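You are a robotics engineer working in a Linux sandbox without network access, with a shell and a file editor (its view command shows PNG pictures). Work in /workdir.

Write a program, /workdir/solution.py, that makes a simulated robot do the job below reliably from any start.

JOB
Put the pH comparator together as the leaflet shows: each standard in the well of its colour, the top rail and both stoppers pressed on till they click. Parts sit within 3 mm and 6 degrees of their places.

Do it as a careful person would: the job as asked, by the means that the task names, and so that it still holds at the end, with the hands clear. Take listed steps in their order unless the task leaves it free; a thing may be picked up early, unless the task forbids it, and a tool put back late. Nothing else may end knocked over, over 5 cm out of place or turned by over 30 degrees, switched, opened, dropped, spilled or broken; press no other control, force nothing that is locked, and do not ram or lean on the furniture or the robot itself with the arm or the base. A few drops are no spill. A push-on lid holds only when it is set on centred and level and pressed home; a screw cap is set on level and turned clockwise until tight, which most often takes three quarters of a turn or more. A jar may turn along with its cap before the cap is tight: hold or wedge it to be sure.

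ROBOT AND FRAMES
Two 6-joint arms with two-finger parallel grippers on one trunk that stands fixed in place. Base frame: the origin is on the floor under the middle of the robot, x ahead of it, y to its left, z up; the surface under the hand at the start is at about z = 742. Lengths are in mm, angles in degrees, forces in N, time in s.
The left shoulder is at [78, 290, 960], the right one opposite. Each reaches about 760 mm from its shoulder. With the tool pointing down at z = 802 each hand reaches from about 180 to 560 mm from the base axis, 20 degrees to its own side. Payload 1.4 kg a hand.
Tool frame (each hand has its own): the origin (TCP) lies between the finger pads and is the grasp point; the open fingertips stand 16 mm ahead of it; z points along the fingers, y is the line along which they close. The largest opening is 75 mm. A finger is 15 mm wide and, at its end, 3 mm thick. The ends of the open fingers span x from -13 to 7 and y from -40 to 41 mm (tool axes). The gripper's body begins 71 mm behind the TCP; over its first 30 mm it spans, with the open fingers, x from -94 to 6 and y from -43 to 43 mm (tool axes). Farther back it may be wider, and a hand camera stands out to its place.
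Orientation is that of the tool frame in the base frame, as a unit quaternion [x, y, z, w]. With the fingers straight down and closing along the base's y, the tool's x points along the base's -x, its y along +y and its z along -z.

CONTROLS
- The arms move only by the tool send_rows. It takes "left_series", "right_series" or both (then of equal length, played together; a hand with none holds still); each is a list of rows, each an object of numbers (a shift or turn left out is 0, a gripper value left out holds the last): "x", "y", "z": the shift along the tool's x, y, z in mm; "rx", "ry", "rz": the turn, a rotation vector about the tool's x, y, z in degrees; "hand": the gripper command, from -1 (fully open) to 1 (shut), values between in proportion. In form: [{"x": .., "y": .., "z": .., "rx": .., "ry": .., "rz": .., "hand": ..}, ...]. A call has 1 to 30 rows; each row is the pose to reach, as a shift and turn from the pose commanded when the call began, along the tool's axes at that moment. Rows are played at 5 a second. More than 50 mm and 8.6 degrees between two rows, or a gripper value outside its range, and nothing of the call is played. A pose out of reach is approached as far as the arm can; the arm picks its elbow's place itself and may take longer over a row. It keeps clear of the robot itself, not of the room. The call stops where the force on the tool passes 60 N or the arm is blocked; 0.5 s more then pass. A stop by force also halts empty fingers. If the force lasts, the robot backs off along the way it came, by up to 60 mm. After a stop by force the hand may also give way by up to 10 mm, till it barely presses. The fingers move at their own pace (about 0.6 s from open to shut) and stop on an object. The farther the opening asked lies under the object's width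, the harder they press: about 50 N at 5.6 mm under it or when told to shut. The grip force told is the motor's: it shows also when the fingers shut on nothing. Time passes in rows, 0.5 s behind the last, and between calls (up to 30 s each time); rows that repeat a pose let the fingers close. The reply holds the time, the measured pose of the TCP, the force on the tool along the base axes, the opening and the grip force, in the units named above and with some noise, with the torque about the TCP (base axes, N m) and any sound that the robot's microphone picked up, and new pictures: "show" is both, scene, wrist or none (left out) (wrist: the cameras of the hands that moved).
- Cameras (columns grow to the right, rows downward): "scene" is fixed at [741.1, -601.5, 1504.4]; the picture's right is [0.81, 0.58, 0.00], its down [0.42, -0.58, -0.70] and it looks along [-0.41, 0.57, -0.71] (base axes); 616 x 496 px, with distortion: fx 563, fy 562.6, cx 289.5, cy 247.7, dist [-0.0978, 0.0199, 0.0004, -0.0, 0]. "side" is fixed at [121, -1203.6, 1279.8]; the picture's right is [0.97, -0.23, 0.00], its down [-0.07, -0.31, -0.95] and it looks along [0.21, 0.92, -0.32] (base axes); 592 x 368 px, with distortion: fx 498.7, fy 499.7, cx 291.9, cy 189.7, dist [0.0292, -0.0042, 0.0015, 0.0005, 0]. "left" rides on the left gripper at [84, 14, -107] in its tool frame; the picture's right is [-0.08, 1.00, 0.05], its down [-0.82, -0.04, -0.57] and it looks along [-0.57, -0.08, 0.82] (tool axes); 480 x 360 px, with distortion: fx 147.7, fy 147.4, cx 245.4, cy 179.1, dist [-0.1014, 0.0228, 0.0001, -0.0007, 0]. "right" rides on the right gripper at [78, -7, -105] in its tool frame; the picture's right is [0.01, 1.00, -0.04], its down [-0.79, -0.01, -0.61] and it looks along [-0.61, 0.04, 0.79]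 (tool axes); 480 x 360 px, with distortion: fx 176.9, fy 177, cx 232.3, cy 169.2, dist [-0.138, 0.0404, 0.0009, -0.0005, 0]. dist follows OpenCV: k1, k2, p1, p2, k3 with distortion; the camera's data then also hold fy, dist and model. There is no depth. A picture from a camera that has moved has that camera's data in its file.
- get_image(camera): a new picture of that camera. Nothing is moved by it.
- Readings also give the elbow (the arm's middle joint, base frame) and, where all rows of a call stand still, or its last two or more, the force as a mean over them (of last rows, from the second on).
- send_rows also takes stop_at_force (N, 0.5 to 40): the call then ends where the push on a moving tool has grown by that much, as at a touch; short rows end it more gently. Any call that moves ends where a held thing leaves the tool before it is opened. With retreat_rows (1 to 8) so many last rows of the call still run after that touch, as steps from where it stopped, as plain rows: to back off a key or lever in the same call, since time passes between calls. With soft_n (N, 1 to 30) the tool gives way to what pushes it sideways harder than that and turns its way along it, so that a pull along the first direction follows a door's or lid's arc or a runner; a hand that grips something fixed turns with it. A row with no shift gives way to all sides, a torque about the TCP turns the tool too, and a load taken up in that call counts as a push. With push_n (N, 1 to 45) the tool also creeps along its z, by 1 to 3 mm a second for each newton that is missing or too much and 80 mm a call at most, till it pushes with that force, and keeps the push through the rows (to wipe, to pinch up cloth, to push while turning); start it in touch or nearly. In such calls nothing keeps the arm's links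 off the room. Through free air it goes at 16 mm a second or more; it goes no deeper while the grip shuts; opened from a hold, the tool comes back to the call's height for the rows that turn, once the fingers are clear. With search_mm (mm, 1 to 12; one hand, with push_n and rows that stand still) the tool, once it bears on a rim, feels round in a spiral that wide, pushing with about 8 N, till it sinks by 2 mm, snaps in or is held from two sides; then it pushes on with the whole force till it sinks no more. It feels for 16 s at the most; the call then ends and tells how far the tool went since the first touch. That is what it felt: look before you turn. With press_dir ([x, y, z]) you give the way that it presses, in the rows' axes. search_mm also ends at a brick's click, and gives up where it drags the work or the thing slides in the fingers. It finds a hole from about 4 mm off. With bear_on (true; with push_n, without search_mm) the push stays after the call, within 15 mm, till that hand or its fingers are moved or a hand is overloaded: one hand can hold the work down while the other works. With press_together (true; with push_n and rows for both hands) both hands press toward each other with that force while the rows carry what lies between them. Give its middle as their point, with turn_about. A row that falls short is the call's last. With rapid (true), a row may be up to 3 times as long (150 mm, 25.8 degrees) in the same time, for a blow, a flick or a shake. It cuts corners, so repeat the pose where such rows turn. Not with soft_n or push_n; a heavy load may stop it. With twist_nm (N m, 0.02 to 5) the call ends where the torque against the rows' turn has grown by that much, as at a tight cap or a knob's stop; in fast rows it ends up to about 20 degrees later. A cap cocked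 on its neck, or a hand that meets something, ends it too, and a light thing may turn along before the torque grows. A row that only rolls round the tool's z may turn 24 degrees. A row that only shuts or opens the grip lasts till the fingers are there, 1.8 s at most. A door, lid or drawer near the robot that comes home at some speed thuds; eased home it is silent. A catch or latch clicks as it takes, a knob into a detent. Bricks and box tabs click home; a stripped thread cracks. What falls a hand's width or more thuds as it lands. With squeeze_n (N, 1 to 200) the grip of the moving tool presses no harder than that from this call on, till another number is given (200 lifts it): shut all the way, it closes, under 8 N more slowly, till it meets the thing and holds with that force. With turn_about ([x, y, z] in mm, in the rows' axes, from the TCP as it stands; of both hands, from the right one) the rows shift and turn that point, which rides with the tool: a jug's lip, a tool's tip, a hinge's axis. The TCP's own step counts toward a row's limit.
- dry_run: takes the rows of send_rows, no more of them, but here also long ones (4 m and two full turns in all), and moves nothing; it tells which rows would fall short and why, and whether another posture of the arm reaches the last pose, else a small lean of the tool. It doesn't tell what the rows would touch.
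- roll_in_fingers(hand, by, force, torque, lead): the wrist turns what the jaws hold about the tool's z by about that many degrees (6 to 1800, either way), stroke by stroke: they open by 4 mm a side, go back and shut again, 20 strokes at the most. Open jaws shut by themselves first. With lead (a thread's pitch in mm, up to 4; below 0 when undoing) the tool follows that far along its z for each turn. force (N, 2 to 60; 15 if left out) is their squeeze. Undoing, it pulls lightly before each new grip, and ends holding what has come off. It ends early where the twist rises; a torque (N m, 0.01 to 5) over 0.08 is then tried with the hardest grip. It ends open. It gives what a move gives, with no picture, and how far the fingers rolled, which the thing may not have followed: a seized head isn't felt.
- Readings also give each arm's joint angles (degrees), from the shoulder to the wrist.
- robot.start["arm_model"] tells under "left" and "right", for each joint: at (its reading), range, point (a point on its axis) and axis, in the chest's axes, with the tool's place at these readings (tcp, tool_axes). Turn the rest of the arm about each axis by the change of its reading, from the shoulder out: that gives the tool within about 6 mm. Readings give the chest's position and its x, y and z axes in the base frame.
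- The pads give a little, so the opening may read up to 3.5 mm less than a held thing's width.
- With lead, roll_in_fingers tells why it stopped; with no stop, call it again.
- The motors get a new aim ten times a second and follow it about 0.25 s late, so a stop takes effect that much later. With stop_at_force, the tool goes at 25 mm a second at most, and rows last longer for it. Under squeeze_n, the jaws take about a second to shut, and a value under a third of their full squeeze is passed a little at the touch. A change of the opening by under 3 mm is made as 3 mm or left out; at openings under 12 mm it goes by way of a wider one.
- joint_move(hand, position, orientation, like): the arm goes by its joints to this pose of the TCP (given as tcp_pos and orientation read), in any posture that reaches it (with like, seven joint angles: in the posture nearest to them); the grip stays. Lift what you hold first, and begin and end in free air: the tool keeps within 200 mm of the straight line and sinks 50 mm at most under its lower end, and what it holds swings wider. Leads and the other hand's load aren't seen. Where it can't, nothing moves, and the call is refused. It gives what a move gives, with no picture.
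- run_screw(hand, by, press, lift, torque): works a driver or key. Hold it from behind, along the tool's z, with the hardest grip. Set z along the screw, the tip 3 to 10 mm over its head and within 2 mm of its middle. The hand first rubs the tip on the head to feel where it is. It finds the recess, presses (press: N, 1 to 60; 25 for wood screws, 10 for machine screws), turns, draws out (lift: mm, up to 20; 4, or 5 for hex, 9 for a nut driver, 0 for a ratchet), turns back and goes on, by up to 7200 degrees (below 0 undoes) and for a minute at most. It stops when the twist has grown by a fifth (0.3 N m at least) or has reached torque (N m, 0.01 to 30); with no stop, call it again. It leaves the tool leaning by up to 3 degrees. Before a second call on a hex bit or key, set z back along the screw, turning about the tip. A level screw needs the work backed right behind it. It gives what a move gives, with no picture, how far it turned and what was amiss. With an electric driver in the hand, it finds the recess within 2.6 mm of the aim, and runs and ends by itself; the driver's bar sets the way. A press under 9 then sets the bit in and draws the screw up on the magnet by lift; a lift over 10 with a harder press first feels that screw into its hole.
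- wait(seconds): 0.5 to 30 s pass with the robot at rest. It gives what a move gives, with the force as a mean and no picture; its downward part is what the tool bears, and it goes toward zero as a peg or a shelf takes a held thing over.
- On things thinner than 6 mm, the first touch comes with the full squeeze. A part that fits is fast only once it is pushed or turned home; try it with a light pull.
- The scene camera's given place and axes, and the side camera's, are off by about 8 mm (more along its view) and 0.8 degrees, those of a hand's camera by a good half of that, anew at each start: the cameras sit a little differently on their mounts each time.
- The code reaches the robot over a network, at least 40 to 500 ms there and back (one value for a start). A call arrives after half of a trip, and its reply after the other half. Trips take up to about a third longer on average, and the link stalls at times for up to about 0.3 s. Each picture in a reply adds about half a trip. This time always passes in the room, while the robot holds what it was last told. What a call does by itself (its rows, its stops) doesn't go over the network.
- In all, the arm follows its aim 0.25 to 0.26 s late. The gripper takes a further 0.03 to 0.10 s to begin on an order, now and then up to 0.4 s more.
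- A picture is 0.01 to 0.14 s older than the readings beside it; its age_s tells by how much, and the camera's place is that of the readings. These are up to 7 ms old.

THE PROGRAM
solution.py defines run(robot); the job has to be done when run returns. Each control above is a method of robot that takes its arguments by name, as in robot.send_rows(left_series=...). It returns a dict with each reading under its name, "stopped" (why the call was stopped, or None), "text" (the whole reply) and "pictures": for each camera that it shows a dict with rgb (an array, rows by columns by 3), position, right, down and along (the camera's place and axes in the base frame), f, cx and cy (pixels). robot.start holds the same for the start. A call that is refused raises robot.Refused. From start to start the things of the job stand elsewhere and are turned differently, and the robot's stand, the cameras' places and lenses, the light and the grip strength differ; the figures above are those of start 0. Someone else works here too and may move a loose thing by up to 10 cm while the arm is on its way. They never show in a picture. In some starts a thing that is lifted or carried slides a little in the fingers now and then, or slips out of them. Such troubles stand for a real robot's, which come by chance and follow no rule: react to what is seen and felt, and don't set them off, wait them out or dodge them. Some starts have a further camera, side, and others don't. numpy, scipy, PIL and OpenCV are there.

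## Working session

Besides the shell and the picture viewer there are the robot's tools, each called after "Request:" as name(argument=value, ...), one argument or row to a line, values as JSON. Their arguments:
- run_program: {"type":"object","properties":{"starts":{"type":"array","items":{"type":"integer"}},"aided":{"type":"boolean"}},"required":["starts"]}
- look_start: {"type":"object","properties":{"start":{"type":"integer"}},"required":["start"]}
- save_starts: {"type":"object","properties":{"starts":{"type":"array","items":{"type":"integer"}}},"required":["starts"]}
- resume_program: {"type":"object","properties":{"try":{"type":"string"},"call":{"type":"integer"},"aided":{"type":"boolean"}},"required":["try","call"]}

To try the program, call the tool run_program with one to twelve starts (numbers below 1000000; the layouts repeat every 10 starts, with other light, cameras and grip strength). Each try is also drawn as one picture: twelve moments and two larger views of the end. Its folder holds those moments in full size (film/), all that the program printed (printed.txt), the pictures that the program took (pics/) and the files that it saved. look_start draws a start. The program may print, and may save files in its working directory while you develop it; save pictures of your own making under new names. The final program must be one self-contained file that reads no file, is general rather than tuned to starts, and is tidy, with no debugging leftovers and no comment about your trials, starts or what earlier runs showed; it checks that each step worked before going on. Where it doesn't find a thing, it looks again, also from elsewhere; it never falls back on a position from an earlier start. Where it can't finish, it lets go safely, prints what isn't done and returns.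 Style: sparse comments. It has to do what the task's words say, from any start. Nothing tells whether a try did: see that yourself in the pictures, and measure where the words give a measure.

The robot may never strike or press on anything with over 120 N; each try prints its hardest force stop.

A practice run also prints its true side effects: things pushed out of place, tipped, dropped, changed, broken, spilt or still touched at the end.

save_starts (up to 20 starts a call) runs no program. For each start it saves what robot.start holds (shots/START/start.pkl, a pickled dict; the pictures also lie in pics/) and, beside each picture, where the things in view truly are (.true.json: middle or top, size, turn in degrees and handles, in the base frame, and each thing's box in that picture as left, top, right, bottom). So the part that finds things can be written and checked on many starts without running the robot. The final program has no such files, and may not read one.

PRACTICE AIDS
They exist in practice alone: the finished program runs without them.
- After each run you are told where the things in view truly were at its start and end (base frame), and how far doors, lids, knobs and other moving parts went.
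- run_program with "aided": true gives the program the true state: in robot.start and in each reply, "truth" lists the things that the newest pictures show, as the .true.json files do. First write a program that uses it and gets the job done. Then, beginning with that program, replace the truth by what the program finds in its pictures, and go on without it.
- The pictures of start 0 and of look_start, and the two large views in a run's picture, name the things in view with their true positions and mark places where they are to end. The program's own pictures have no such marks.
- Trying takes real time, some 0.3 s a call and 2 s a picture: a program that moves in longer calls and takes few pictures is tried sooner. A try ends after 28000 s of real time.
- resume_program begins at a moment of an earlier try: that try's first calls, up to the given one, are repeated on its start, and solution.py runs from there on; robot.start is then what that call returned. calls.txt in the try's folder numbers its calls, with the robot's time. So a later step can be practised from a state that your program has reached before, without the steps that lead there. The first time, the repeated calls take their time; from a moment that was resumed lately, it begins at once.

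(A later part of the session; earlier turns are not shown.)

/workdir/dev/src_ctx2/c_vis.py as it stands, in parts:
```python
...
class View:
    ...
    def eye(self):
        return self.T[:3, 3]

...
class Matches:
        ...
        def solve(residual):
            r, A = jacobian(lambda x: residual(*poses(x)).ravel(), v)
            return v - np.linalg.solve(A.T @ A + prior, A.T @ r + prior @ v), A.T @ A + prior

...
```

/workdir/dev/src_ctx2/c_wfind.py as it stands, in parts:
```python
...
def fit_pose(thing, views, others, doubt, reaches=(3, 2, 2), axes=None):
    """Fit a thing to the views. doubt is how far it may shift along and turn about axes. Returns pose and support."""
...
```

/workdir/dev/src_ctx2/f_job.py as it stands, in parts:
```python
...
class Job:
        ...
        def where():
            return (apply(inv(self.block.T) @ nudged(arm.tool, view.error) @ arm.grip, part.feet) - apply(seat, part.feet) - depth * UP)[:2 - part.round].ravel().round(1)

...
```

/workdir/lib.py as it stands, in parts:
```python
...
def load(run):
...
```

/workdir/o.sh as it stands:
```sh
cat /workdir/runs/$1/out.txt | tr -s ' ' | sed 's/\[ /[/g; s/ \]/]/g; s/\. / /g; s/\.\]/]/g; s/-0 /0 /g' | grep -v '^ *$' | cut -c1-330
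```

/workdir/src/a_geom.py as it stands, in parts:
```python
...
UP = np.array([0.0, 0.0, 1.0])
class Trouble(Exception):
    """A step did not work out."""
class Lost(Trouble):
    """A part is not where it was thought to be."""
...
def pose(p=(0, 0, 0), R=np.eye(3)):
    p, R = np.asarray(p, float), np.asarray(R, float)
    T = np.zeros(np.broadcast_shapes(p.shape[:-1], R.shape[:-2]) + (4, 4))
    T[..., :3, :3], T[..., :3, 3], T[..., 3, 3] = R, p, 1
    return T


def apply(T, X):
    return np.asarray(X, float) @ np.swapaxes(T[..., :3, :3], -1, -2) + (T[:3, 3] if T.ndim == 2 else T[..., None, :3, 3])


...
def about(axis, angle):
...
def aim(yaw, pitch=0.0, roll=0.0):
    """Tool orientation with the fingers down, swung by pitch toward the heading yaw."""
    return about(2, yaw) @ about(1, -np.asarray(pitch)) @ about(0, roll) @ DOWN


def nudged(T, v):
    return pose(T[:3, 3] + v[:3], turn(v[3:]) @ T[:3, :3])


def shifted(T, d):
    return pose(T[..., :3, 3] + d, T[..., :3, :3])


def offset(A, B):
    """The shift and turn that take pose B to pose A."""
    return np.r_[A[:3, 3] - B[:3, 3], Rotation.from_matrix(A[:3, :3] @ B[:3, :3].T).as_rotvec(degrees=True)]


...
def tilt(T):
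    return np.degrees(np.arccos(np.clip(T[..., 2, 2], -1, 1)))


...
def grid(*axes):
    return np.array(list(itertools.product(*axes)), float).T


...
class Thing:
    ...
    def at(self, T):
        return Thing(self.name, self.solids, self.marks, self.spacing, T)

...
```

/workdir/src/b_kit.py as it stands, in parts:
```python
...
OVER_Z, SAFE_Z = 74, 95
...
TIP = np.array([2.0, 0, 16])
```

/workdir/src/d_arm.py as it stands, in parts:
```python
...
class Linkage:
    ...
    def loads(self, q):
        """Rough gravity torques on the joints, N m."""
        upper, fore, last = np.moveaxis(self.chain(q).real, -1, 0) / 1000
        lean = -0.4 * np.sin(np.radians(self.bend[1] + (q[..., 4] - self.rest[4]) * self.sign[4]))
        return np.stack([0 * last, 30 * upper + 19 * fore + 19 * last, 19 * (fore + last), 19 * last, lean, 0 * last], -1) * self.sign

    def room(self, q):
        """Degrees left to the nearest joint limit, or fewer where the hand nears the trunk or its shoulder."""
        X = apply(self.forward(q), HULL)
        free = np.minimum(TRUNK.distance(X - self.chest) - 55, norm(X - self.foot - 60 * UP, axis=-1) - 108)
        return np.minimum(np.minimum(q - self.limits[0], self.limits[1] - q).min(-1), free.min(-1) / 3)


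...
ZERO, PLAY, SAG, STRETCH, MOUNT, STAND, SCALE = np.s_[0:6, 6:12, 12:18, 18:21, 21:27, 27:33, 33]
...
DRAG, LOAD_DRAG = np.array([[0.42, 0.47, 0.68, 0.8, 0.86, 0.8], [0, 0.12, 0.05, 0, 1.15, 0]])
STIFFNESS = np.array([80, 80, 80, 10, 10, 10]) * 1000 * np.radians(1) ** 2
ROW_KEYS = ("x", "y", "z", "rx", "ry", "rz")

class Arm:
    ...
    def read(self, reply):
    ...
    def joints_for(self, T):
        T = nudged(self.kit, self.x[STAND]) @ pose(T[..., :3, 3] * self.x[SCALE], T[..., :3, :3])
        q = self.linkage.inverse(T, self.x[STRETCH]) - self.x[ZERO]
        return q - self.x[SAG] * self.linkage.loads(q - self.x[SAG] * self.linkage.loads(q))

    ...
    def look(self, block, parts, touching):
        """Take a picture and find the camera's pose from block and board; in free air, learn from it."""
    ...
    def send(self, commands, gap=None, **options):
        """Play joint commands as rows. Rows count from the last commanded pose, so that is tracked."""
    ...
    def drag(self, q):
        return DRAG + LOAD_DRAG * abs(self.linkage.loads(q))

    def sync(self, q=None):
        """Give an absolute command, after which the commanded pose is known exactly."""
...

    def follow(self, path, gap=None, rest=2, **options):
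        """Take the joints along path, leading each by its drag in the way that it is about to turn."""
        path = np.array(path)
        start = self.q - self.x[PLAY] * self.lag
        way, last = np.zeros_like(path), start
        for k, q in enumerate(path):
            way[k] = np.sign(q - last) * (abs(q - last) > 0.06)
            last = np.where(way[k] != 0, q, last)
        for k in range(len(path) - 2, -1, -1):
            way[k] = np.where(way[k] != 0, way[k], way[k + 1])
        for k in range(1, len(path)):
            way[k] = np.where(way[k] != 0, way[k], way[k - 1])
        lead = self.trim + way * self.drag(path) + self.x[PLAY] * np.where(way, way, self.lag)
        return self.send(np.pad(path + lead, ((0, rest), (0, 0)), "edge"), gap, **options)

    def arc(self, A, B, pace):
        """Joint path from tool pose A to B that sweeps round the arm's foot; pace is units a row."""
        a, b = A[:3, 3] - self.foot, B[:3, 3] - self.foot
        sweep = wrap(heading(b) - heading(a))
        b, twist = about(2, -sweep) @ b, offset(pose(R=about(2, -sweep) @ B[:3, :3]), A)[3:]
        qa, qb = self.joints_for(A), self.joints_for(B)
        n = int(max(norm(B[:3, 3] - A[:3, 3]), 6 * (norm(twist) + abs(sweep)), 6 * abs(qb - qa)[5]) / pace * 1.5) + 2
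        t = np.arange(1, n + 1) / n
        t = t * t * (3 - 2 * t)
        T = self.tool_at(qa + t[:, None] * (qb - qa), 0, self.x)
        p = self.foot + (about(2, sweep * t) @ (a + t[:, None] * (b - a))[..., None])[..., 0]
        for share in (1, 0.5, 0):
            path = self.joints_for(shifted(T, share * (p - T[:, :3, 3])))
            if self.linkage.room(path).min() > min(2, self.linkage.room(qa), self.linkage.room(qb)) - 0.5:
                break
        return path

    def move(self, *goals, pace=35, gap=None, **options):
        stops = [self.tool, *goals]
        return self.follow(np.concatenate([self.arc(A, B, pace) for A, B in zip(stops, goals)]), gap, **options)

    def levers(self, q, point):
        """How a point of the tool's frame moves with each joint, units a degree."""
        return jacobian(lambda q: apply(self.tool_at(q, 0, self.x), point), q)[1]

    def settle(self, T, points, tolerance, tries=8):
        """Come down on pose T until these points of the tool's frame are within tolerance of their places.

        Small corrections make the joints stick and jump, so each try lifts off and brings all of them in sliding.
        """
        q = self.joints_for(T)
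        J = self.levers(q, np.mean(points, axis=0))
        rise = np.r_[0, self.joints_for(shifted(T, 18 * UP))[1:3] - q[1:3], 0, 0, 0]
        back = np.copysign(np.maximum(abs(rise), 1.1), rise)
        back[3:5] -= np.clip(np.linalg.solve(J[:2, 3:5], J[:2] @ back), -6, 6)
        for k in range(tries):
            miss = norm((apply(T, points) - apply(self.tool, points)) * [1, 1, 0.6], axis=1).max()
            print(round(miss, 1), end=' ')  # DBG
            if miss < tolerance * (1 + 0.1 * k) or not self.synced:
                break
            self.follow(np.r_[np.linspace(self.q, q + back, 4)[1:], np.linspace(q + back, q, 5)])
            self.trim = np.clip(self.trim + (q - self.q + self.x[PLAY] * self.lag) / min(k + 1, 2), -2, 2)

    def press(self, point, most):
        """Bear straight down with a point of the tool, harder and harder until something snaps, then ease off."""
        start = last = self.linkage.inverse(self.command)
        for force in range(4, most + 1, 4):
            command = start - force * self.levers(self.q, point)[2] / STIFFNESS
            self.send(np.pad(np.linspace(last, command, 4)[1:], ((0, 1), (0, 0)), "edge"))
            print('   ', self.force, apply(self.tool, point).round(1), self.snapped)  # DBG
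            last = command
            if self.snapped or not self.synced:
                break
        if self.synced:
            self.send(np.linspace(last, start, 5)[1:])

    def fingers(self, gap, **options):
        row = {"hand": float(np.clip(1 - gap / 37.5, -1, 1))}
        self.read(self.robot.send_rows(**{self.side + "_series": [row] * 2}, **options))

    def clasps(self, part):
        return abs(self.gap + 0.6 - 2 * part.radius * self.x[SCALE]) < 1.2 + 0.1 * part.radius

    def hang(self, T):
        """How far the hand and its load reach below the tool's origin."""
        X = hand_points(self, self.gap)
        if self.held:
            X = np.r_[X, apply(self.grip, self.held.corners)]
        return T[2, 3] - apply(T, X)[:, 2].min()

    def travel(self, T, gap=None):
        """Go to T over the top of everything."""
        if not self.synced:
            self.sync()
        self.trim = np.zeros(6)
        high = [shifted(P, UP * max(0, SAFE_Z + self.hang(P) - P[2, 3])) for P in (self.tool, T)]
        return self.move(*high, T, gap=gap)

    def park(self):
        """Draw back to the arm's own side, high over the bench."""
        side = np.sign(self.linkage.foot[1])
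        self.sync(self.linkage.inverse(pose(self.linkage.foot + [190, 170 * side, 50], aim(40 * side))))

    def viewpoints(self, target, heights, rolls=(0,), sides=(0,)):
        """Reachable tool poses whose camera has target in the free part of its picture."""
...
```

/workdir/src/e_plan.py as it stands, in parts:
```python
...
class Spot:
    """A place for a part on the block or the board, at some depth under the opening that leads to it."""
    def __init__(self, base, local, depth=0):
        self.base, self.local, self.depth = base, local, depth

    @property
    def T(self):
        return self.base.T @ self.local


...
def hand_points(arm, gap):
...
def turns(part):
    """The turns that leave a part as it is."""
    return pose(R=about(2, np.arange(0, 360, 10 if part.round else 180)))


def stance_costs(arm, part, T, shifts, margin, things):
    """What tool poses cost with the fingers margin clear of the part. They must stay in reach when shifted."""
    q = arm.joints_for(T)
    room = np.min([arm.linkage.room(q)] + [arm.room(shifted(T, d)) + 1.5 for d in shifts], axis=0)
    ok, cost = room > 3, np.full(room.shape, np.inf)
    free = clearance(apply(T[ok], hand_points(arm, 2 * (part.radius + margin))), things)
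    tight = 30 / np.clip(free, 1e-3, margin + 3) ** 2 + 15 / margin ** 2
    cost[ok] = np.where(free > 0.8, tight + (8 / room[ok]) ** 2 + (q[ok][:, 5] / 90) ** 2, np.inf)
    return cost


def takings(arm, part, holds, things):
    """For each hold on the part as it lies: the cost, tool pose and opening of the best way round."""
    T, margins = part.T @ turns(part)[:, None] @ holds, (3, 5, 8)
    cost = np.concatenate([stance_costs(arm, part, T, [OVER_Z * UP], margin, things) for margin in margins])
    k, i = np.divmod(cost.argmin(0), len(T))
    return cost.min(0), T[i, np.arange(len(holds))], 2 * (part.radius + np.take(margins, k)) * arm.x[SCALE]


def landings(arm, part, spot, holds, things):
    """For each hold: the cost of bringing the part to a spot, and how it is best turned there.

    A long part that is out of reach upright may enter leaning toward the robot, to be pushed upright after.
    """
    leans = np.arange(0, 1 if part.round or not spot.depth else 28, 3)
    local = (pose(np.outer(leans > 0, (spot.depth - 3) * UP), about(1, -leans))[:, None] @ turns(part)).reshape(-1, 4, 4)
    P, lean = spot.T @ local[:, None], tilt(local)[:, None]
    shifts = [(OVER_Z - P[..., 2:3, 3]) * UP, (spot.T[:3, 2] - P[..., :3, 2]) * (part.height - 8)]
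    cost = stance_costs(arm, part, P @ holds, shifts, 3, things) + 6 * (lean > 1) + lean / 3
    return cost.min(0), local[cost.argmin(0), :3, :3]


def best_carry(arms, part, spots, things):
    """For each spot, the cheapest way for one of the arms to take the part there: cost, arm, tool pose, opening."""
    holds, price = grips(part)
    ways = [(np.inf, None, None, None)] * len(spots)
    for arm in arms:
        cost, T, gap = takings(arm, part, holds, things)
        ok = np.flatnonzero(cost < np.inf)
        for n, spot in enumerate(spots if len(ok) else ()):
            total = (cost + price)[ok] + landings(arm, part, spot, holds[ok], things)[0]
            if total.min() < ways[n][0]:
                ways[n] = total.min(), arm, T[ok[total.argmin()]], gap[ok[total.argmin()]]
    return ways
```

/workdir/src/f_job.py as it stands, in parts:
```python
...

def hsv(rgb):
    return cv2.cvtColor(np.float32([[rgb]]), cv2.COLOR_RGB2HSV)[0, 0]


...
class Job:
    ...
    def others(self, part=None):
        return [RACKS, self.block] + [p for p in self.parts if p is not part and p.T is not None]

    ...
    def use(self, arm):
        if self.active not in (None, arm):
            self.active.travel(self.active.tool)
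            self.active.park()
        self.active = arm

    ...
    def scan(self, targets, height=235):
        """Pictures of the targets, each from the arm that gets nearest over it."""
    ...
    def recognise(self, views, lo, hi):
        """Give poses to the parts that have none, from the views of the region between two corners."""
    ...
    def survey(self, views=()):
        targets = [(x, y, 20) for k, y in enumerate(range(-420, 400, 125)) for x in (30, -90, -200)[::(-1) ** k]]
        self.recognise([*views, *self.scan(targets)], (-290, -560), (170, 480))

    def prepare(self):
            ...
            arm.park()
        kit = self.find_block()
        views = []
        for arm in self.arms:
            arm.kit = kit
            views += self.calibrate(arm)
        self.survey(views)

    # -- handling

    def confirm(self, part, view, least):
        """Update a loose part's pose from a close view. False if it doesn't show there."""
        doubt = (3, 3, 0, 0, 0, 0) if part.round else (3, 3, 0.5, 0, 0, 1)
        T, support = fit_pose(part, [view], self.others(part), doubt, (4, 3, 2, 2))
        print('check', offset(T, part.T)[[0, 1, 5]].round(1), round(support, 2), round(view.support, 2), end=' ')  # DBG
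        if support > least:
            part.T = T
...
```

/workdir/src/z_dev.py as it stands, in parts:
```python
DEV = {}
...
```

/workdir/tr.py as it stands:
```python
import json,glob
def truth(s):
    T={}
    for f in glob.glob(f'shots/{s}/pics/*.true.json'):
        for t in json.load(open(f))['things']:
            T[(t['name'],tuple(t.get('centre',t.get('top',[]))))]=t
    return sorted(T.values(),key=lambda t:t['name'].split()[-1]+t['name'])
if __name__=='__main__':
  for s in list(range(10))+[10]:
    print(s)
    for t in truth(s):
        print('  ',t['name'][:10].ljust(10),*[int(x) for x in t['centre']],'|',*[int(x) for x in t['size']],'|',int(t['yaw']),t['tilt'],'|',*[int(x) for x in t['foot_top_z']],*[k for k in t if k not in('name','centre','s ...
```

```bash
cd /workdir && cat > t.py <<'E'
from lib import *
for run in ('013_start0','015_start2','015_start3'):
  L,V,arms=load('runs/'+run)
  for side,a in arms.items():
    M=[m for m in L['moves'] if m['side']==side and m['synced'] and len(m['cmd'])>=10 and abs(m['force'][2])<4]
    held=lambda i:([v.held for v in V if v.i<i] or [None])[-1]
    H=np.array([str(held(m['i'])) for m in M])
    tr=np.array([m['cmd'][-1]-m['q'] for m in M]); q=np.array([m['q'] for m in M]); ld=a.linkage.loads(q)
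    mv=np.array([m['cmd'][-1]-m['cmd'][-7] for m in M]); way=np.sign(np.array([m['cmd'][-1]-m['cmd'][-4] for m in M]))
    out=[]
    for j in range(6):
        ok=(mv[:,j]*way[:,j]>0.8)
        F=np.c_[way[:,j]*a.drag(q)[:,j],ld[:,j]/STIFFNESS[j]*17.45,H=='top rail',H=='opal screen'][ok]; y=tr[ok,j]
        w=np.ones(len(y))
        for _ in range(5):
            c=np.linalg.solve(F.T@(F*w[:,None])+1e-3*np.eye(4),F.T@(w*y)); r=y-F@c; w=1/(1+(r/0.4)**2)
        out.append(f"{c[0]:.2f} {c[1]:+.3f} {c[2]:+.1f} {c[3]:+.1f} ({1.48*np.median(abs(r)):.2f})")
    print(run[4:],side[0],len(M),' | '.join(out))
E
python3 t.py
```

```text
start0 l 69 1.23 +0.000 +0.0 +0.0 (0.07) | 0.95 -0.039 +0.0 +0.0 (0.12) | 1.12 -0.071 +0.0 +0.0 (0.21) | 1.30 -0.013 +0.0 +0.0 (0.33) | 0.98 -0.030 +0.0 +0.0 (0.17) | 1.07 +0.000 +0.0 +0.0 (0.19)
start0 r 112 1.19 +0.000 +0.0 +0.0 (0.04) | 0.99 -0.046 -0.0 +0.0 (0.12) | 1.09 -0.066 -8.1 -0.3 (0.25) | 0.95 -0.018 +4.1 +0.3 (0.28) | 1.16 +0.058 +0.0 +0.0 (0.06) | 0.85 +0.000 +0.0 +0.0 (0.12)
start2 l 31 0.90 +0.000 +0.0 +0.0 (0.09) | 0.96 -0.042 +0.0 +0.0 (0.21) | 1.02 -0.048 +0.0 +0.0 (0.51) | 1.30 -0.013 +0.0 +0.0 (0.39) | 0.80 -0.174 +0.0 +0.0 (0.15) | 0.80 +0.000 +0.0 +0.0 (0.12)
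start2 r 206 1.04 +0.000 -0.0 -0.0 (0.09) | 1.00 -0.045 +0.0 +0.1 (0.25) | 1.01 -0.018 -0.8 -0.5 (0.45) | 0.97 -0.062 +0.1 +0.1 (0.36) | 0.83 -0.148 -0.1 -0.0 (0.12) | 0.82 +0.000 +0.1 +0.0 (0.14)
start3 l 89 0.85 +0.000 +0.0 +0.0 (0.07) | 1.01 -0.046 +0.0 +0.0 (0.15) | 0.71 +0.031 +0.0 +0.0 (0.40) | 1.03 -0.050 +0.0 +0.0 (0.39) | 0.94 -0.133 +0.0 +0.0 (0.19) | 1.11 +0.000 +0.0 +0.0 (0.10)
start3 r 58 1.19 +0.000 +0.0 -0.0 (0.23) | 1.10 -0.058 +0.0 +0.2 (0.17) | 1.02 -0.018 +0.0 +0.2 (0.38) | 1.14 -0.032 +0.0 +0.5 (0.46) | 0.89 -0.051 +0.0 +0.2 (0.37) | 0.80 +0.000 +0.0 +0.1 (0.18)
```

```bash
cd /workdir && python3 - <<'E'
p='src/d_arm.py'; s=open(p).read()
def rep(a,b):
    global s
    assert s.count(a)==1,(s.count(a),a)
    s=s.replace(a,b)
def cut(a,b,new):
    global s
    i=s.index(a); j=s.index(b,i) if b else len(s); s=s[:i]+new+s[j:]
rep('''STIFFNESS = np.array([80, 80, 80, 10, 10, 10]) * 1000 * np.radians(1) ** 2
''','''# How far each joint gives to a N m, and the share of the arm's weight that the motors leave unborne.
GIVE, DROOP = np.degrees(1 / np.array([80, 80, 80, 10, 10, 10])), 0.045
''')
rep("command = start - force * self.levers(self.q, point)[2] / STIFFNESS","command = start - GIVE * force * np.degrees(self.levers(self.q, point)[2]) / 1000")
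cut('    def follow(','    def arc(','''    def lead(self, path, way, gap=None):
        """Take the joints along path, commanding each ahead by its drag in the way that it turns."""
        ahead = way * (self.drag(path) + self.x[PLAY]) - DROOP * GIVE * self.linkage.loads(path)
        self.send(np.pad(path + ahead + self.trim, ((0, 2), (0, 0)), "edge"), gap)

    def follow(self, path, gap=None):
        way, last = np.zeros_like(path), self.q - self.x[PLAY] * self.lag
        for k, q in enumerate(path):
            way[k] = np.sign(q - last) * (abs(q - last) > 0.06)
            last = np.where(way[k], q, last)
        for k in range(len(path) - 2, -1, -1):
            way[k] = np.where(way[k], way[k], way[k + 1])
        for k in range(len(path)):
            way[k] = np.where(way[k], way[k], way[k - 1] if k else self.lag)
        self.lead(path, way, gap)

''')
cut('    def move(','    def levers(','''    def move(self, *goals, pace=35, gap=None):
        stops = [self.tool, *goals]
        self.follow(np.concatenate([self.arc(A, B, pace) for A, B in zip(stops, goals)]), gap)

    def shift(self, d, pace):
        self.move(shifted(self.tool, d), pace=pace)

''')
cut('    def settle(','    def press(','''    def settle(self, T, points, tolerance, most=np.inf):
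        """Come down on pose T until these points of the tool's frame are within tolerance of their places.

        Small corrections make the joints stick and jump, so each try lifts off and brings all of them in sliding.
        False if a try misses by more than most: then something is in the way.
        """
        q = self.joints_for(T)
        J = self.levers(q, np.mean(points, axis=0))
        back = np.r_[1, 1.8 * np.sign(J[2, 1:3]), 0, 0, 1.4]
        back[3:5] = np.clip(np.linalg.solve(J[:2, 3:5], -J[:2] @ back), -6, 6)
        for k in range(9):
            self.lead(q + np.outer((1, 1, 1, 1, 0.75, 0.5, 0.25, 0), back), np.outer([1] * 3 + [-1] * 5, np.sign(back)))
            miss = norm((apply(T, points) - apply(self.tool, points)) * [1, 1, 0.6], axis=1).max()
            print(round(miss, 1), end=' ')  # DBG
            if miss > most or not self.synced:
                return False
            if miss < tolerance * (1 + 0.1 * k):
                break
            self.trim = np.clip(self.trim + (q - self.q + self.x[PLAY] * self.lag) / min(k + 1.5, 3), -2, 2)
        return miss < 3 * tolerance

''')
cut('    def travel(','    def park(','''    def above(self, T, height):
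        """T raised till the hand and its load clear a height, and drawn in as far as the arm's reach asks."""
        T = shifted(T, UP * max(0, height + self.hang(T) - T[2, 3]))
        inward = (self.foot - T[:3, 3]) * [1, 1, 0]
        T = shifted(T, np.outer(range(0, 80, 3), inward / norm(inward)))
        return T[np.minimum(self.joints_for(T)[:, 2] - self.linkage.limits[0, 2], 8).argmax()]

    def rise(self):
        """Go straight up out of whatever the hand is in, and on over the top of everything."""
        high = self.above(self.tool, SAFE_Z)
        climb = high[2, 3] - self.tool[2, 3]
        if climb > 8:
            steps = [self.above(self.tool, SAFE_Z - d) for d in np.linspace(climb, 0, int(climb / 8) + 2)[1:]]
            self.follow(self.joints_for(np.array(steps)))

    def travel(self, T, gap=None):
        """Go to T over the top of everything."""
        self.rise()
        if not self.synced:
            self.sync()
        self.trim = np.zeros(6)
        self.move(self.above(T, SAFE_Z), T, gap=gap)

''')
rep('''        """Degrees left to the nearest joint limit, or fewer where the hand nears the trunk or its shoulder."""''',
'''        """Degrees left to the nearest joint limit; fewer near full stretch, the trunk or the shoulder."""''')
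rep("np.minimum(np.minimum(q - self.limits[0], self.limits[1] - q).min(-1), free.min(-1) / 3)","np.minimum(np.minimum((q - self.limits[0]) * [1, 1, 0.4, 1, 1, 1], self.limits[1] - q).min(-1), free.min(-1) / 3)")
open(p,'w').write(s)

p='src/e_plan.py'; s=open(p).read()
rep('''    shifts = [(OVER_Z - P[..., 2:3, 3]) * UP, (spot.T[:3, 2] - P[..., :3, 2]) * (part.height - 8)]
''','''    shifts = [(spot.over - local[:, None, 2:3, 3]) * UP, (spot.T[:3, 2] - P[..., :3, 2]) * (part.height - 8) + 15 * UP]
''')
rep('''        self.base, self.local, self.depth = base, local, depth
''','''        self.base, self.local, self.depth = base, local, depth
        self.over = max(OVER_Z - local[2, 3], depth + 14)
''')
rep('''def stance_costs(arm, part, T, shifts, margin, things):
    """What tool poses cost with the fingers margin clear of the part. They must stay in reach when shifted."""''','''def stance_costs(arm, T, shifts, radius, margin, things):
    """What tool poses cost with the fingers margin clear of a radius. They must stay in reach when shifted."""''')
rep('hand_points(arm, 2 * (part.radius + margin))','hand_points(arm, 2 * (radius + margin))')
rep('stance_costs(arm, part, T, [OVER_Z * UP], margin, things)','stance_costs(arm, T, [OVER_Z * UP], part.radius, margin, things)')
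rep('stance_costs(arm, part, P @ holds, shifts, 3, things)','stance_costs(arm, P @ holds, shifts, part.radius, 3, things)')
rep('''def best_carry(''','''def best_poke(arms, point, things, shifts=()):
    """The cheapest way to bring shut fingertips to a point: arm and tool pose."""
    yaw, pitch = grid(range(-180, 180, 10), range(5, 54, 3))
    T = pose(point - aim(yaw, pitch) @ TIP, aim(yaw, pitch))
    cost = np.array([stance_costs(arm, T, [25 * UP, *shifts], -5, 5, things) + (pitch / 12) ** 2 for arm in arms])
    if cost.min() == np.inf:
        raise Trouble("no hand reaches the place to press")
    k, i = divmod(cost.argmin(), len(T))
    return arms[k], T[i]


def best_carry(''')
open(p,'w').write(s)

p='src/f_job.py'; s=open(p).read()
rep('''            self.active.travel(self.active.tool)
''','''            self.active.rise()
''')
rep('''def hsv(rgb):''','''# Where to aim, try by try, when a part doesn't go in: along the way that the hand leans, and across it.
AIMS = [(-0.3, 0), (-1.5, 0), (-0.7, 1.2), (-0.7, -1.2), (1.2, 0), (-3, 0), (0, 0), (-1.5, 2.2), (-1.5, -2.2), (2.7, 0), (-4.5, 0)]


def hsv(rgb):''')
cut('    # -- handling',None,'''    def search(self, part):
        """Find a part anew, first near its last place and then everywhere."""
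        if part.T is not None:
            (x, y, _), part.T = part.middle, None
            targets = [(np.clip(x + dx, -210, 90), y + dy, 20) for dx, dy in ((0, 0), (70, 80), (70, -80), (-70, -80), (-70, 80))]
            self.recognise(self.scan(targets), (x - 260, y - 260), (x + 260, y + 260))
        if part.T is None:
            self.survey()
        if part.T is None:
            raise Trouble(f"the {part.name} is nowhere to be seen")

    def face_block(self, y=0):
        """A picture of the block from the front, which shows how high the parts sit."""
        choices = []
        for arm in self.arms:
            T, eye, angles = arm.viewpoints(apply(self.block.T, (0, y, 45)), (150, 175, 200), sides=(-15, 0, 15))
            cost = norm(eye - apply(self.block.T, (-130, y, 150)), axis=1) + abs(angles[:, 2] - 10)
            choices += [(c + 40 * (arm is not self.active), arm, t) for c, t in zip(cost, T)]
        _, arm, T = min(choices, key=lambda choice: choice[0])
        self.use(arm)
        arm.travel(T, gap=75)
        return self.look(arm)

    # -- handling

    def confirm(self, part, view, least):
        """Update a loose part's pose from a close view. False if it doesn't show there."""
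        doubt = (3, 3, 0, 0, 0, 0) if part.round else (3, 0.2, 0.3, 0, 0, 1)
        T, support = fit_pose(part, [view], self.others(part), doubt, (4, 3, 2, 2), part.T)
        print('check', offset(T, part.T)[[0, 1, 5]].round(1), round(support, 2), round(view.support, 2), end=' ')  # DBG
        if support > least:
            part.T = T
        return support > least

    def pick(self, arm, part, T, gap):
        self.use(arm)
        hold = inv(part.T) @ T
        over = arm.above(shifted(T, 35 * UP), OVER_Z)
        arm.travel(over, gap)
        arm.settle(over, [TIP], 2)
        view = self.look(arm)
        if not self.confirm(part, view, 0.22):
            raise Lost(part, "isn't where it was")
        T = nudged(part.T @ hold, -view.error)
        arm.move(shifted(T, 20 * UP), pace=15)
        if not arm.settle(T, [TIP], 1.3, 7):
            raise Lost(part, "couldn't be reached")
        arm.fingers(0)
        print('gap', arm.gap, end=' ')  # DBG
        if not arm.clasps(part):
            arm.fingers(gap)
            raise Lost(part, "wasn't between the fingers")
        view = self.look(arm, True)
        self.confirm(part, view, 0.2)
        arm.held, arm.grip = part, inv(view.tool) @ part.T
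        print('grip', offset(arm.grip, inv(hold)).round(1))  # DBG
        arm.shift(30 * UP, 8)

    def in_hand(self, arm):
        part, view = arm.held, self.look(arm)
        if not arm.clasps(part):
            arm.held = None
            raise Lost(part, "slipped out")
        T, support = fit_pose(part.at(view.tool @ arm.grip), [view], self.others(part), (0.5, 0.5, 0.5, 0.3, 0.5, 0.3), axes=view.tool)
        print('\\n  in hand', offset(inv(view.tool) @ T, arm.grip).round(1), round(support, 2), round(view.support, 2), end=' ')  # DBG
        view.grip = inv(view.tool) @ T
        return view

    def put(self, arm, spot):
        part, view = arm.held, self.in_hand(arm)
        R = landings(arm, part, spot, inv(arm.grip)[None], self.others(part))[1][0]
        leaning = tilt(R) > 1
        print('lean', round(tilt(R)), end=' ')  # DBG

        def tool(height, along=0, across=0):
            T = spot.T @ pose(height * UP, R) @ inv(view.grip)
            return nudged(shifted(T, along * np.cross(T[:3, 1], UP) + across * T[:3, 1]), -view.error)

        def miss():
            return apply(inv(spot.T) @ nudged(arm.tool, view.error) @ view.grip, part.feet) - part.feet @ R.T

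        arm.travel(tool(spot.over))
        arm.settle(tool(spot.over), apply(view.grip, part.feet), 2)
        arm.move(tool(spot.depth + 14), pace=10)
        for along, across in AIMS:
            view = self.in_hand(arm)
            arm.settle(tool(spot.depth + 3, along, across), apply(view.grip, part.feet), 0.8, 7)
            print('at', miss()[:2 - part.round].ravel().round(1), end=' ')  # DBG
            arm.shift((spot.depth - miss()[:, 2].mean() - (1.5 if leaning or not spot.depth else 5.5)) * UP, 3)
            print('then', miss()[:2 - part.round].ravel().round(1), spot.depth, arm.force, end=' ')  # DBG
            if abs(miss()[:, :2]).max() < 1.3 if leaning else miss()[:, 2].max() < max(spot.depth - 2.5, 2):
                break
            arm.shift(14 * UP, 8)
        else:
            raise Trouble(f"the {part.name} won't go in")
        if spot.depth and not leaning:
            arm.shift(-(miss()[:, 2].max() + 3) * UP, 4)
        print('\\n  seated', miss()[:2 - part.round].ravel().round(1), arm.force, 'block', offset(self.block.T, pose())[[0, 1, 5]].round(1))  # DBG
        arm.held, part.T = None, spot.T
        arm.fingers(arm.gap + 7 + tilt(R) / 6)
        if leaning:
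            arm.shift(spot.T[:3, 0] * (3 - R[0, 2] * (part.height - 8)), 2)
        arm.rise()

    def lifts(self, part, view):
        """How far the two ends of a part's foot are seen to be over its seat, or None if it isn't seen there."""
        levels = np.linspace(0, part.seat.depth, int(part.seat.depth / 4) + 2)
        fits = []
        for a, b in zip(levels, levels) if part.round else itertools.product(levels, levels):
            guess = part.at(part.seat.T @ pose((a + b) / 2 * UP, about(0, np.degrees((b - a) / 2 / part.length))))
            fits.append(fit_pose(guess, [view], self.others(part), (0.2, 0.2, 1, 0, 0, 0) if part.round else (0.2, 2, 1, 0.5, 0, 0)))
        T, support = max(fits, key=lambda fit: fit[1])
        lifts = apply(inv(part.seat.T) @ T, part.feet)[:, 2]
        print('  lifts', lifts.round(1), offset(T, part.seat.T).round(1), round(support, 2), round(fits[0][1], 2), round(view.support, 2))  # DBG
        return lifts if support > 0.2 else None

    def poke(self, point, things, shifts=()):
        arm, T = best_poke(self.arms, point, things, shifts)
        self.use(arm)
        arm.travel(shifted(T, 22 * UP), 0)
        arm.settle(nudged(T, -self.look(arm).error), [TIP], 1.2)
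        return arm

    def press_home(self, part, y):
        arm = self.poke(apply(part.T, (0, y, part.height + 5)), self.others())
        arm.snapped = False
        arm.shift(-6 * UP, 3)
        arm.press(TIP, 44)
        arm.rise()

    def route(self, part):
        """The next carry toward the part's seat: straight there, or to a spot where it can change hands."""
        things = self.others(part)
        best, spot = best_carry(self.arms, part, [part.seat], things)[0], part.seat
        if best[0] > 15 and part.round:
            spots = [Spot(self.block, pose((-40.3, 14.9, 7.5)), 12.5)] if part.kind == "standard" else []
            for relay, way in zip(spots, best_carry(self.arms, part, spots, things)):
                cost = way[0] + best_carry(self.arms, part.at(relay.T), [part.seat], things)[0][0] + 3
                if cost < best[0]:
                    best, spot = (cost, *way[1:]), relay
        if best[1] is None:
            raise Trouble(f"no hand can take the {part.name} to its place")
        return (*best[1:], spot)

    def fit(self, part):
        while part not in self.seated:
            arm, T, gap, spot = self.route(part)
            print(part.name, arm.side, round(180 - tilt(T)), end=' ')  # DBG
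            try:
                self.pick(arm, part, T, gap)
                arm.snapped = False
                self.put(arm, spot)
            except Lost as lost:
                print('!!', lost)
                self.search(part)
                continue
            if spot is part.seat:
                self.seated.append(part)
                self.lifts(part, self.look(arm) if part.round else self.face_block())
        if part.kind in ("rail", "stopper") and not arm.snapped:
            self.press_home(part, 0)

''')
open(p,'w').write(s)
E
cat > src/x_full.py <<'E'
def main(robot):
    job = Job(robot); DEV['job'] = job
    job.prepare()
    for part in job.parts:
        job.fit(part)
    v = job.face_block()
    for part in job.parts: job.lifts(part, v)
    job.use(None)
E
sed -i 's/\[-300:\]/[-130:]/' src/z_dev.py; sh b.sh x_full; export OMP_NUM_THREADS=1 OPENBLAS_NUM_THREADS=1; timeout 100 python3 pl.py
```

```text
(no output)
```

Request:
run_program(
  starts=[3,2,1,4],
)

```text
start 3: the program ran to its end; ended at 1179 s after 503 calls; force stops 0; side effects: none; picture: runs/017_start3/film.png
truly, at the start (base frame, mm): green standard middle [438.0, 276.0, 782.0], turned 120.0 degrees; purple standard middle [562.0, 246.0, 782.0], turned -86.0 degrees; orange standard middle [558.0, 306.0, 782.0], turned -140.0 degrees; blue standard middle [604.0, 336.0, 782.0], turned 45.0 degrees; red standard middle [486.0, 323.0, 782.0], turned -20.0 degrees; teal standard middle [496.0, 266.0, 782.0], turned -31.0 degrees; yellow standard middle [451.0, 239.0, 782.0], turned 77.0 degrees; opal screen middle [490.0, -255.0, 781.0], turned 107.0 degrees; comparator cell middle [543.0, -324.0, 777.0], turned 74.0 degrees; comparator cell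 middle [440.0, -342.0, 770.0], turned 47.0 degrees; indicator bottle middle [630.0, -398.0, 773.0], turned 150.0 degrees; top rail middle [501.0, 215.0, 760.0], turned 6.0 degrees; cell stopper middle [526.0, -164.0, 762.0], turned 165.0 degrees; cell stopper middle [425.0, -122.0, 755.0], turned -49.0 degrees
truly, at the end (base frame, mm): green standard middle [623.0, 13.0, 789.0], turned 119.0 degrees; purple standard middle [629.0, -75.0, 789.0], turned -136.0 degrees; orange standard middle [619.0, 72.0, 789.0], turned -141.0 degrees; blue standard middle [627.0, -46.0, 789.0], turned 35.0 degrees; red standard middle [617.0, 102.0, 789.0], turned -20.0 degrees; teal standard middle [625.0, -17.0, 789.0], turned -41.0 degrees; yellow standard middle [621.0, 43.0, 789.0], turned 76.0 degrees; opal screen middle [638.0, 15.0, 788.0], turned -86.0 degrees; comparator cell middle [582.0, 25.0, 785.0], turned 118.0 degrees; comparator cell middle [578.0, 84.0, 785.0], turned 96.0 degrees; indicator bottle middle [588.0, -56.0, 787.0], turned 180.0 degrees; top rail middle [623.0, 13.0, 821.0], turned -86.0 degrees; cell stopper middle [582.0, 25.0, 811.0], turned -165.0 degrees; cell stopper middle [578.0, 84.0, 811.0], turned -70.0 degrees
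 cpu 42 pics 119

start 2: the program ran to its end; ended at 1343 s after 543 calls; force stops 0; side effects: none; picture: runs/017_start2/film.png
truly, at the start (base frame, mm): green standard middle [553.0, 108.0, 766.0], turned 160.0 degrees; purple standard middle [452.0, 87.0, 766.0], turned 24.0 degrees; orange standard middle [503.0, 59.0, 766.0], turned -43.0 degrees; blue standard middle [510.0, 146.0, 766.0], turned -131.0 degrees; red standard middle [566.0, 144.0, 766.0], turned 142.0 degrees; teal standard middle [464.0, 126.0, 766.0], turned 79.0 degrees; yellow standard middle [608.0, 164.0, 766.0], turned -37.0 degrees; opal screen middle [436.0, -397.0, 766.0], turned 88.0 degrees; comparator cell middle [464.0, -494.0, 762.0], turned 161.0 degrees; comparator cell middle [416.0, -218.0, 762.0], turned -73.0 degrees; indicator bottle middle [550.0, -542.0, 757.0], turned 23.0 degrees; top rail middle [453.0, -158.0, 751.0], turned 88.0 degrees; cell stopper middle [537.0, -327.0, 747.0], turned -16.0 degrees; cell stopper middle [486.0, -244.0, 747.0], turned 77.0 degrees
truly, at the end (base frame, mm): green standard middle [602.0, -156.0, 774.0], turned 121.0 degrees; purple standard middle [600.0, -246.0, 774.0], turned -36.0 degrees; orange standard middle [604.0, -97.0, 774.0], turned -83.0 degrees; blue standard middle [600.0, -216.0, 774.0], turned 180.0 degrees; red standard middle [604.0, -67.0, 774.0], turned 103.0 degrees; teal standard middle [601.0, -186.0, 774.0], turned 29.0 degrees; yellow standard middle [603.0, -126.0, 774.0], turned -56.0 degrees; opal screen middle [617.0, -156.0, 773.0], turned -92.0 degrees; comparator cell middle [564.0, -80.0, 769.0], turned -149.0 degrees; comparator cell middle [562.0, -140.0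, 769.0], turned -72.0 degrees; indicator bottle middle [560.0, -223.0, 772.0], turned 54.0 degrees; top rail middle [602.0, -157.0, 806.0], turned 88.0 degrees; cell stopper middle [562.0, -140.0, 796.0], turned -84.0 degrees; cell stopper middle [564.0, -80.0, 796.0], turned 108.0 degrees
 cpu 45 pics 117

start 1: the program ran to its end; ended at 1250 s after 548 calls; force stops 0; side effects: pc stopper1 is still touched; picture: runs/017_start1/film.png
truly, at the start (base frame, mm): green standard middle [527.0, 326.0, 770.0], turned -56.0 degrees; purple standard middle [563.0, 368.0, 770.0], turned 59.0 degrees; orange standard middle [464.0, 378.0, 770.0], turned 34.0 degrees; blue standard middle [519.0, 386.0, 770.0], turned -36.0 degrees; red standard middle [416.0, 311.0, 770.0], turned -153.0 degrees; teal standard middle [383.0, 365.0, 770.0], turned 88.0 degrees; yellow standard middle [472.0, 318.0, 770.0], turned -47.0 degrees; opal screen middle [482.0, -166.0, 769.0], turned 98.0 degrees; comparator cell middle [452.0, -141.0, 765.0], turned 152.0 degrees; comparator cell middle [546.0, -194.0, 765.0], turned 168.0 degrees; indicator bottle middle [604.0, -293.0, 761.0], turned 162.0 degrees; top rail middle [419.0, 170.0, 751.0], turned 108.0 degrees; cell stopper middle [674.0, -158.0, 750.0], turned -10.0 degrees; cell stopper middle [544.0, -299.0, 743.0], turned -167.0 degrees
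truly, at the end (base frame, mm): green standard middle [607.0, 98.0, 777.0], turned -47.0 degrees; purple standard middle [618.0, 10.0, 777.0], turned 58.0 degrees; orange standard middle [600.0, 157.0, 777.0], turned 33.0 degrees; blue standard middle [615.0, 39.0, 777.0], turned -37.0 degrees; red standard middle [597.0, 187.0, 777.0], turned -144.0 degrees; teal standard middle [611.0, 69.0, 777.0], turned 51.0 degrees; yellow standard middle [604.0, 128.0, 777.0], turned -38.0 degrees; opal screen middle [622.0, 101.0, 786.0], turned 97.0 degrees; comparator cell middle [559.0, 168.0, 773.0], turned -173.0 degrees; comparator cell middle [566.0, 108.0, 773.0], turned -164.0 degrees; indicator bottle middle [604.0, -293.0, 761.0], turned 162.0 degrees; top rail middle [607.0, 98.0, 809.0], turned 97.0 degrees; cell stopper middle [566.0, 108.0, 799.0], turned -11.0 degrees; cell stopper middle [564.0, 173.0, 822.0], turned -120.0 degrees; comparator block middle [592.0, 97.0, 775.0], turned -83.0 degrees; brown work board middle [564.0, 91.0, 746.0], turned -82.0 degrees
lution.py", line 1194, in put
    raise Trouble(f"the {part.name} won't go in")
<run_path>.Trouble: the outer stopper won't go in

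 cpu 48 pics 133

start 4: the program ran to its end; ended at 503 s after 181 calls; force stops 0; side effects: pc screen is still touched; picture: runs/017_start4/film.png
truly, at the start (base frame, mm): green standard middle [379.0, 254.0, 768.0], turned 15.0 degrees; purple standard middle [419.0, 327.0, 768.0], turned -93.0 degrees; orange standard middle [323.0, 240.0, 768.0], turned 67.0 degrees; blue standard middle [364.0, 314.0, 768.0], turned 87.0 degrees; red standard middle [251.0, 262.0, 768.0], turned 76.0 degrees; teal standard middle [268.0, 226.0, 768.0], turned 75.0 degrees; yellow standard middle [308.0, 300.0, 768.0], turned 163.0 degrees; opal screen middle [403.0, -250.0, 767.0], turned 100.0 degrees; comparator cell middle [369.0, -128.0, 763.0], turned 130.0 degrees; comparator cell middle [532.0, -214.0, 763.0], turned 61.0 degrees; indicator bottle middle [591.0, -258.0, 766.0], turned -95.0 degrees; top rail middle [308.0, 72.0, 751.0], turned -68.0 degrees; cell stopper middle [408.0, -385.0, 740.0], turned -42.0 degrees; cell stopper middle [308.0, -151.0, 740.0], turned -133.0 degrees; brown work board middle [442.0, 20.0, 743.0], turned -76.0 degrees; comparator block middle [466.0, 26.0, 772.0], turned -76.0 degrees
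truly, at the end (base frame, mm): green standard middle [379.0, 254.0, 768.0], turned 15.0 degrees; purple standard middle [419.0, 327.0, 768.0], turned -93.0 degrees; orange standard middle [323.0, 240.0, 768.0], turned 67.0 degrees; blue standard middle [364.0, 314.0, 768.0], turned 87.0 degrees; red standard middle [251.0, 262.0, 768.0], turned 76.0 degrees; teal standard middle [268.0, 226.0, 768.0], turned 75.0 degrees; yellow standard middle [308.0, 300.0, 768.0], turned 163.0 degrees; opal screen middle [494.0, 38.0, 808.0], turned 104.0 degrees; comparator cell middle [369.0, -128.0, 763.0], turned 130.0 degrees; comparator cell middle [532.0, -214.0, 763.0], turned 61.0 degrees; indicator bottle middle [591.0, -258.0, 766.0], turned -95.0 degrees; top rail middle [300.0, 70.0, 748.0], turned -72.0 degrees; cell stopper middle [408.0, -385.0, 740.0], turned -42.0 degrees; cell stopper middle [308.0, -151.0, 740.0], turned -133.0 degrees; comparator block middle [466.0, 25.0, 772.0], turned -76.0 degrees; brown work board middle [442.0, 20.0, 743.0], turned -76.0 degrees
solution.py", line 1194, in put
    raise Trouble(f"the {part.name} won't go in")
<run_path>.Trouble: the opal screen won't go in

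 cpu 32 pics 51
```

```bash
cd /workdir && sh o.sh 017_start4 | head -8 | cut -c1-220; echo; sh o.sh 017_start1 | head -7 | cut -c1-220;  sh o.sh 017_start1 | sed -n '/^outer stopper/,$p' | head -7 | cut -c1-220; for s in 1 2 3; do sh o.sh 017_start$s | grep -o "^[a-z]* [a-z]* \(left\|right\) [0-9]*\| then\|<<.*\|!!.*" | tr '\n' ' ' | sed 's/ then /./g; s/send_rows None//g; s/standard//g'; echo; done; sh o.sh 017_start3 | tail -14 | cut -c1-80
```

```text
opal screen left 39 3.5 1.9 check [-0.3 0 -0.2] 0.7 0.53 2.4 1.4 2.7 1.1 gap 2.9 check [0.6 0 0.1] 0.22 0.66 grip [-1.1 0.8 0.7 -0.5 0.1 -0.1]
 in hand [-0.2 0 0.1 0.4 -0.3 0.4] 0.35 0.61 lean 0 2.5 1.2 
 in hand [-0.1 0.2 -0.1 -0.1 -0.1 0.5] 0.32 0.64 2.2 1.6 0.8 at [0.1 0.9 21.8 -0.4 0.9 21.3] then [1.9 -0.5 17.6 1 -0.5 18.1] 18.0 [-0.2 0.3 3.8] 
 in hand [-0.1 0.1 -0.1 0.1 -0.2 0.5] 0.4 0.63 1.6 1.7 1.0 0.9 at [0 2.3 20.7 -0.4 2.3 20.8] then [2.1 1.4 17.5 1.7 1.4 18.5] 18.0 [-0.4 0 4] 
 in hand [0 0.1 -0.2 0 -0.1 0.5] 0.39 0.64 1.2 0.9 at [1.4 1.4 20.5 1.7 1.4 20.5] then [3.2 0.7 17.7 3.3 0.7 18.5] 18.0 [0 -0.5 2.9] 
 in hand [-0.2 0.1 -0.1 0 -0.2 0.5] 0.35 0.63 2.3 1.2 1.8 0.6 at [-1.3 0.3 20.6 -1 0.3 20.4] then [0.5 -1 17.6 0.8 -1 18.3] 18.0 [0.4 -0.4 4.1] 
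 in hand [-0.1 0 -0.1 0.1 -0.2 0.5] 0.44 0.64 0.6 at [0.3 -1.5 21.7 0.3 -1.5 21.1] then [1.9 -3.2 17.2 1.3 -3.2 18] 18.0 [-0.8 0.2 2.5] 
 in hand [0.1 0.1 -0.1 -0.1 -0.1 0.4] 0.33 0.65 1.6 0.7 at [0.5 2.5 21 -0.3 2.5 20.5] then [2.8 0.8 17.3 1.3 0.9 18.2] 18.0 [-0.8 -0.3 2.7] 

opal screen left 39 2.5 2.4 1.4 check [0.3 0.1 -0.2] 0.64 0.58 0.8 gap 2.7 check [0.3 0 -0.1] 0.42 0.55 grip [1.2 0.4 0.2 0.1 0.1 0.2]
 in hand [-0.1 0.2 0 -0.1 0 0.1] 0.5 0.54 lean 6 4.4 1.6 
 in hand [0.1 0.4 0 -0.2 -0.1 0.1] 0.57 0.53 0.8 at [0 0.9 20.3 0.2 0.9 21.1] then [0.5 -0.2 18.9 1 -0.2 18.4] 18.0 [2.4 0.2 2.8] 
 seated [0.5 -0.2 18.9 1 -0.2 18.4] [2.4 0.2 2.8] block [0 0 -0.1]
 lifts [19.2 0.3] [-0.1 -2.2 9.7 -5.5 0 -0] 0.36 0.11 0.6
purple standard left 45 1.5 check [0.3 0 0] 0.45 0.48 0.9 gap 13.0 check [0.5 -0.1 0] 0.13 0.51 grip [0.8 -0.7 0.7 0.2 0.1 -0]
 in hand [-0.6 0.8 0.5 -0.2 -0.4 0.2] 0.4 0.48 lean 0 1.1 
outer stopper right 50 0.5 check [0.7 -0.3 0] 0.6 0.58 0.9 gap 19.2 check [-2.5 2.5 0] 0.33 0.4 grip [3.9 -0.4 -3.7 0.2 -0.6 0.3]
 in hand [0.2 0.3 0.1 0 0.2 0] 0.35 0.51 lean 0 0.9 
 in hand [0.1 0.3 0.3 0 0 -0] 0.24 0.59 1.2 1.6 0.9 at [-0.8 0.5 10.2] then [2.4 3 7.6] 6.799999999999997 [0.1 1 0.7] 
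 in hand [0.2 0.2 0.3 0 0 0] 0.3 0.61 1.3 3.1 1.1 0.7 at [-1.5 -1.1 8.7] then [1 0.9 7.2] 6.799999999999997 [-1 0.5 2.1] 
 in hand [0 0.3 0.2 0 0 0] 0.25 0.59 0.9 0.9 0.9 at [-1.3 -0.1 8.6] then [1.5 2.9 7.1] 6.799999999999997 [-0.1 0.9 2.6] 
 in hand [0 0.2 0.2 0 0 -0] 0.23 0.59 1.7 1.4 1.2 2.0 1.3 1.5 2.2 1.5 1.5 at [1.3 -1.7 11.6] then [4.3 -0.1 7.1] 6.799999999999997 [-0.3 -0.4 2.1] 
 in hand [0.1 0.2 0.3 0 0 0] 0.21 0.6 0.8 at [1.6 0.5 9.7] then [5.7 3.6 7.8] 6.799999999999997 [-0.8 -0.2 1.8] 
opal screen left 39 .purple  left 45 .blue  left 39 ..teal  left 39 .green  left 33 .yellow  left 33 .orange  left 27 ..red  left 27 .top rail left 27 .<< 334  ['heard: snap'] >> middle cell right 39 .outer cell left 33 .middle stopper right 39 !! the middle stopper isn't where it was middle stopper right 50 !! the middle stopper isn't where it was middle stopper right 50 !! the middle stopper isn't where it was middle stopper right 50 .<< 461  ['heard: snap'] >> outer stopper right 50 ...........
opal screen right 27 .purple  right 21 .blue  right 39 .teal  right 33 .green  right 39 .yellow  left 50 .yellow  right 27 ..orange  right 33 .red  right 50 .top rail right 27 .<< 386  ['heard: snap'] >> middle cell right 21 .outer cell right 21 .middle stopper right 15 ..<< 486  ['heard: snap'] >> outer stopper right 21 .<< 515  ['heard: snap'] >> indicator bottle right 21 .
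opal screen right 27 .purple  left 33 .purple  right 39 .blue  left 50 .teal  left 50 .green  left 45 .yellow  left 39 ....orange  left 39 .red  left 39 .top rail left 27 .<< 343  ['heard: snap'] >> middle cell right 39 ..outer cell right 45 .middle stopper right 33 .<< 436  ['heard: snap'] >> outer stopper left 27 .<< 474  ['heard: snap'] >> indicator bottle right 27 .
 lifts [14.5 18.2] [0 1 16.4 1.1 0 0] 0.27 0.0 0.7
 lifts [0.1 0.1] [0.1 0.2 0.1 0 0 -0] 0.53 0.53 0.7
 lifts [0.1 0.1] [0 0 0.1 0 0 0] 0.53 0.53 0.7
 lifts [-0.1 -0.1] [0 -0.1 -0.1 0 0 0] 0.55 0.55 0.7
 lifts [0.1 0.1] [0 -0.2 0.1 0 0 -0] 0.55 0.55 0.7
 lifts [0.1 0.1] [0.1 -0.2 0.1 0 0 -0] 0.6 0.6 0.7
 lifts [0 0] [0.1 -0.1 0 0 0 0] 0.54 0.54 0.7
 lifts [-0.1 -0.1] [0.1 -0.1 -0.1 0 0 0] 0.52 0.52 0.7
 lifts [-0.3 0.1] [0.1 -0.1 -0.1 0.1 0 -0] 0.53 0.53 0.7
 lifts [11.8 11.8] [-0.1 0.2 11.8 0 0 0] 0.31 0.28 0.7
 lifts [0 0] [0 0 0 0 0 0] 0.35 0.35 0.7
 lifts [-0.7 -0.7] [-0.1 0.2 -0.7 0 0 -0] 0.6 0.6 0.7
 lifts [-0.4 -0.4] [0.1 -0.2 -0.4 0 0 -0] 0.6 0.6 0.7
 lifts [0 -0] [0 0.1 0 0 0 -0] 0.5 0.5 0.7
```

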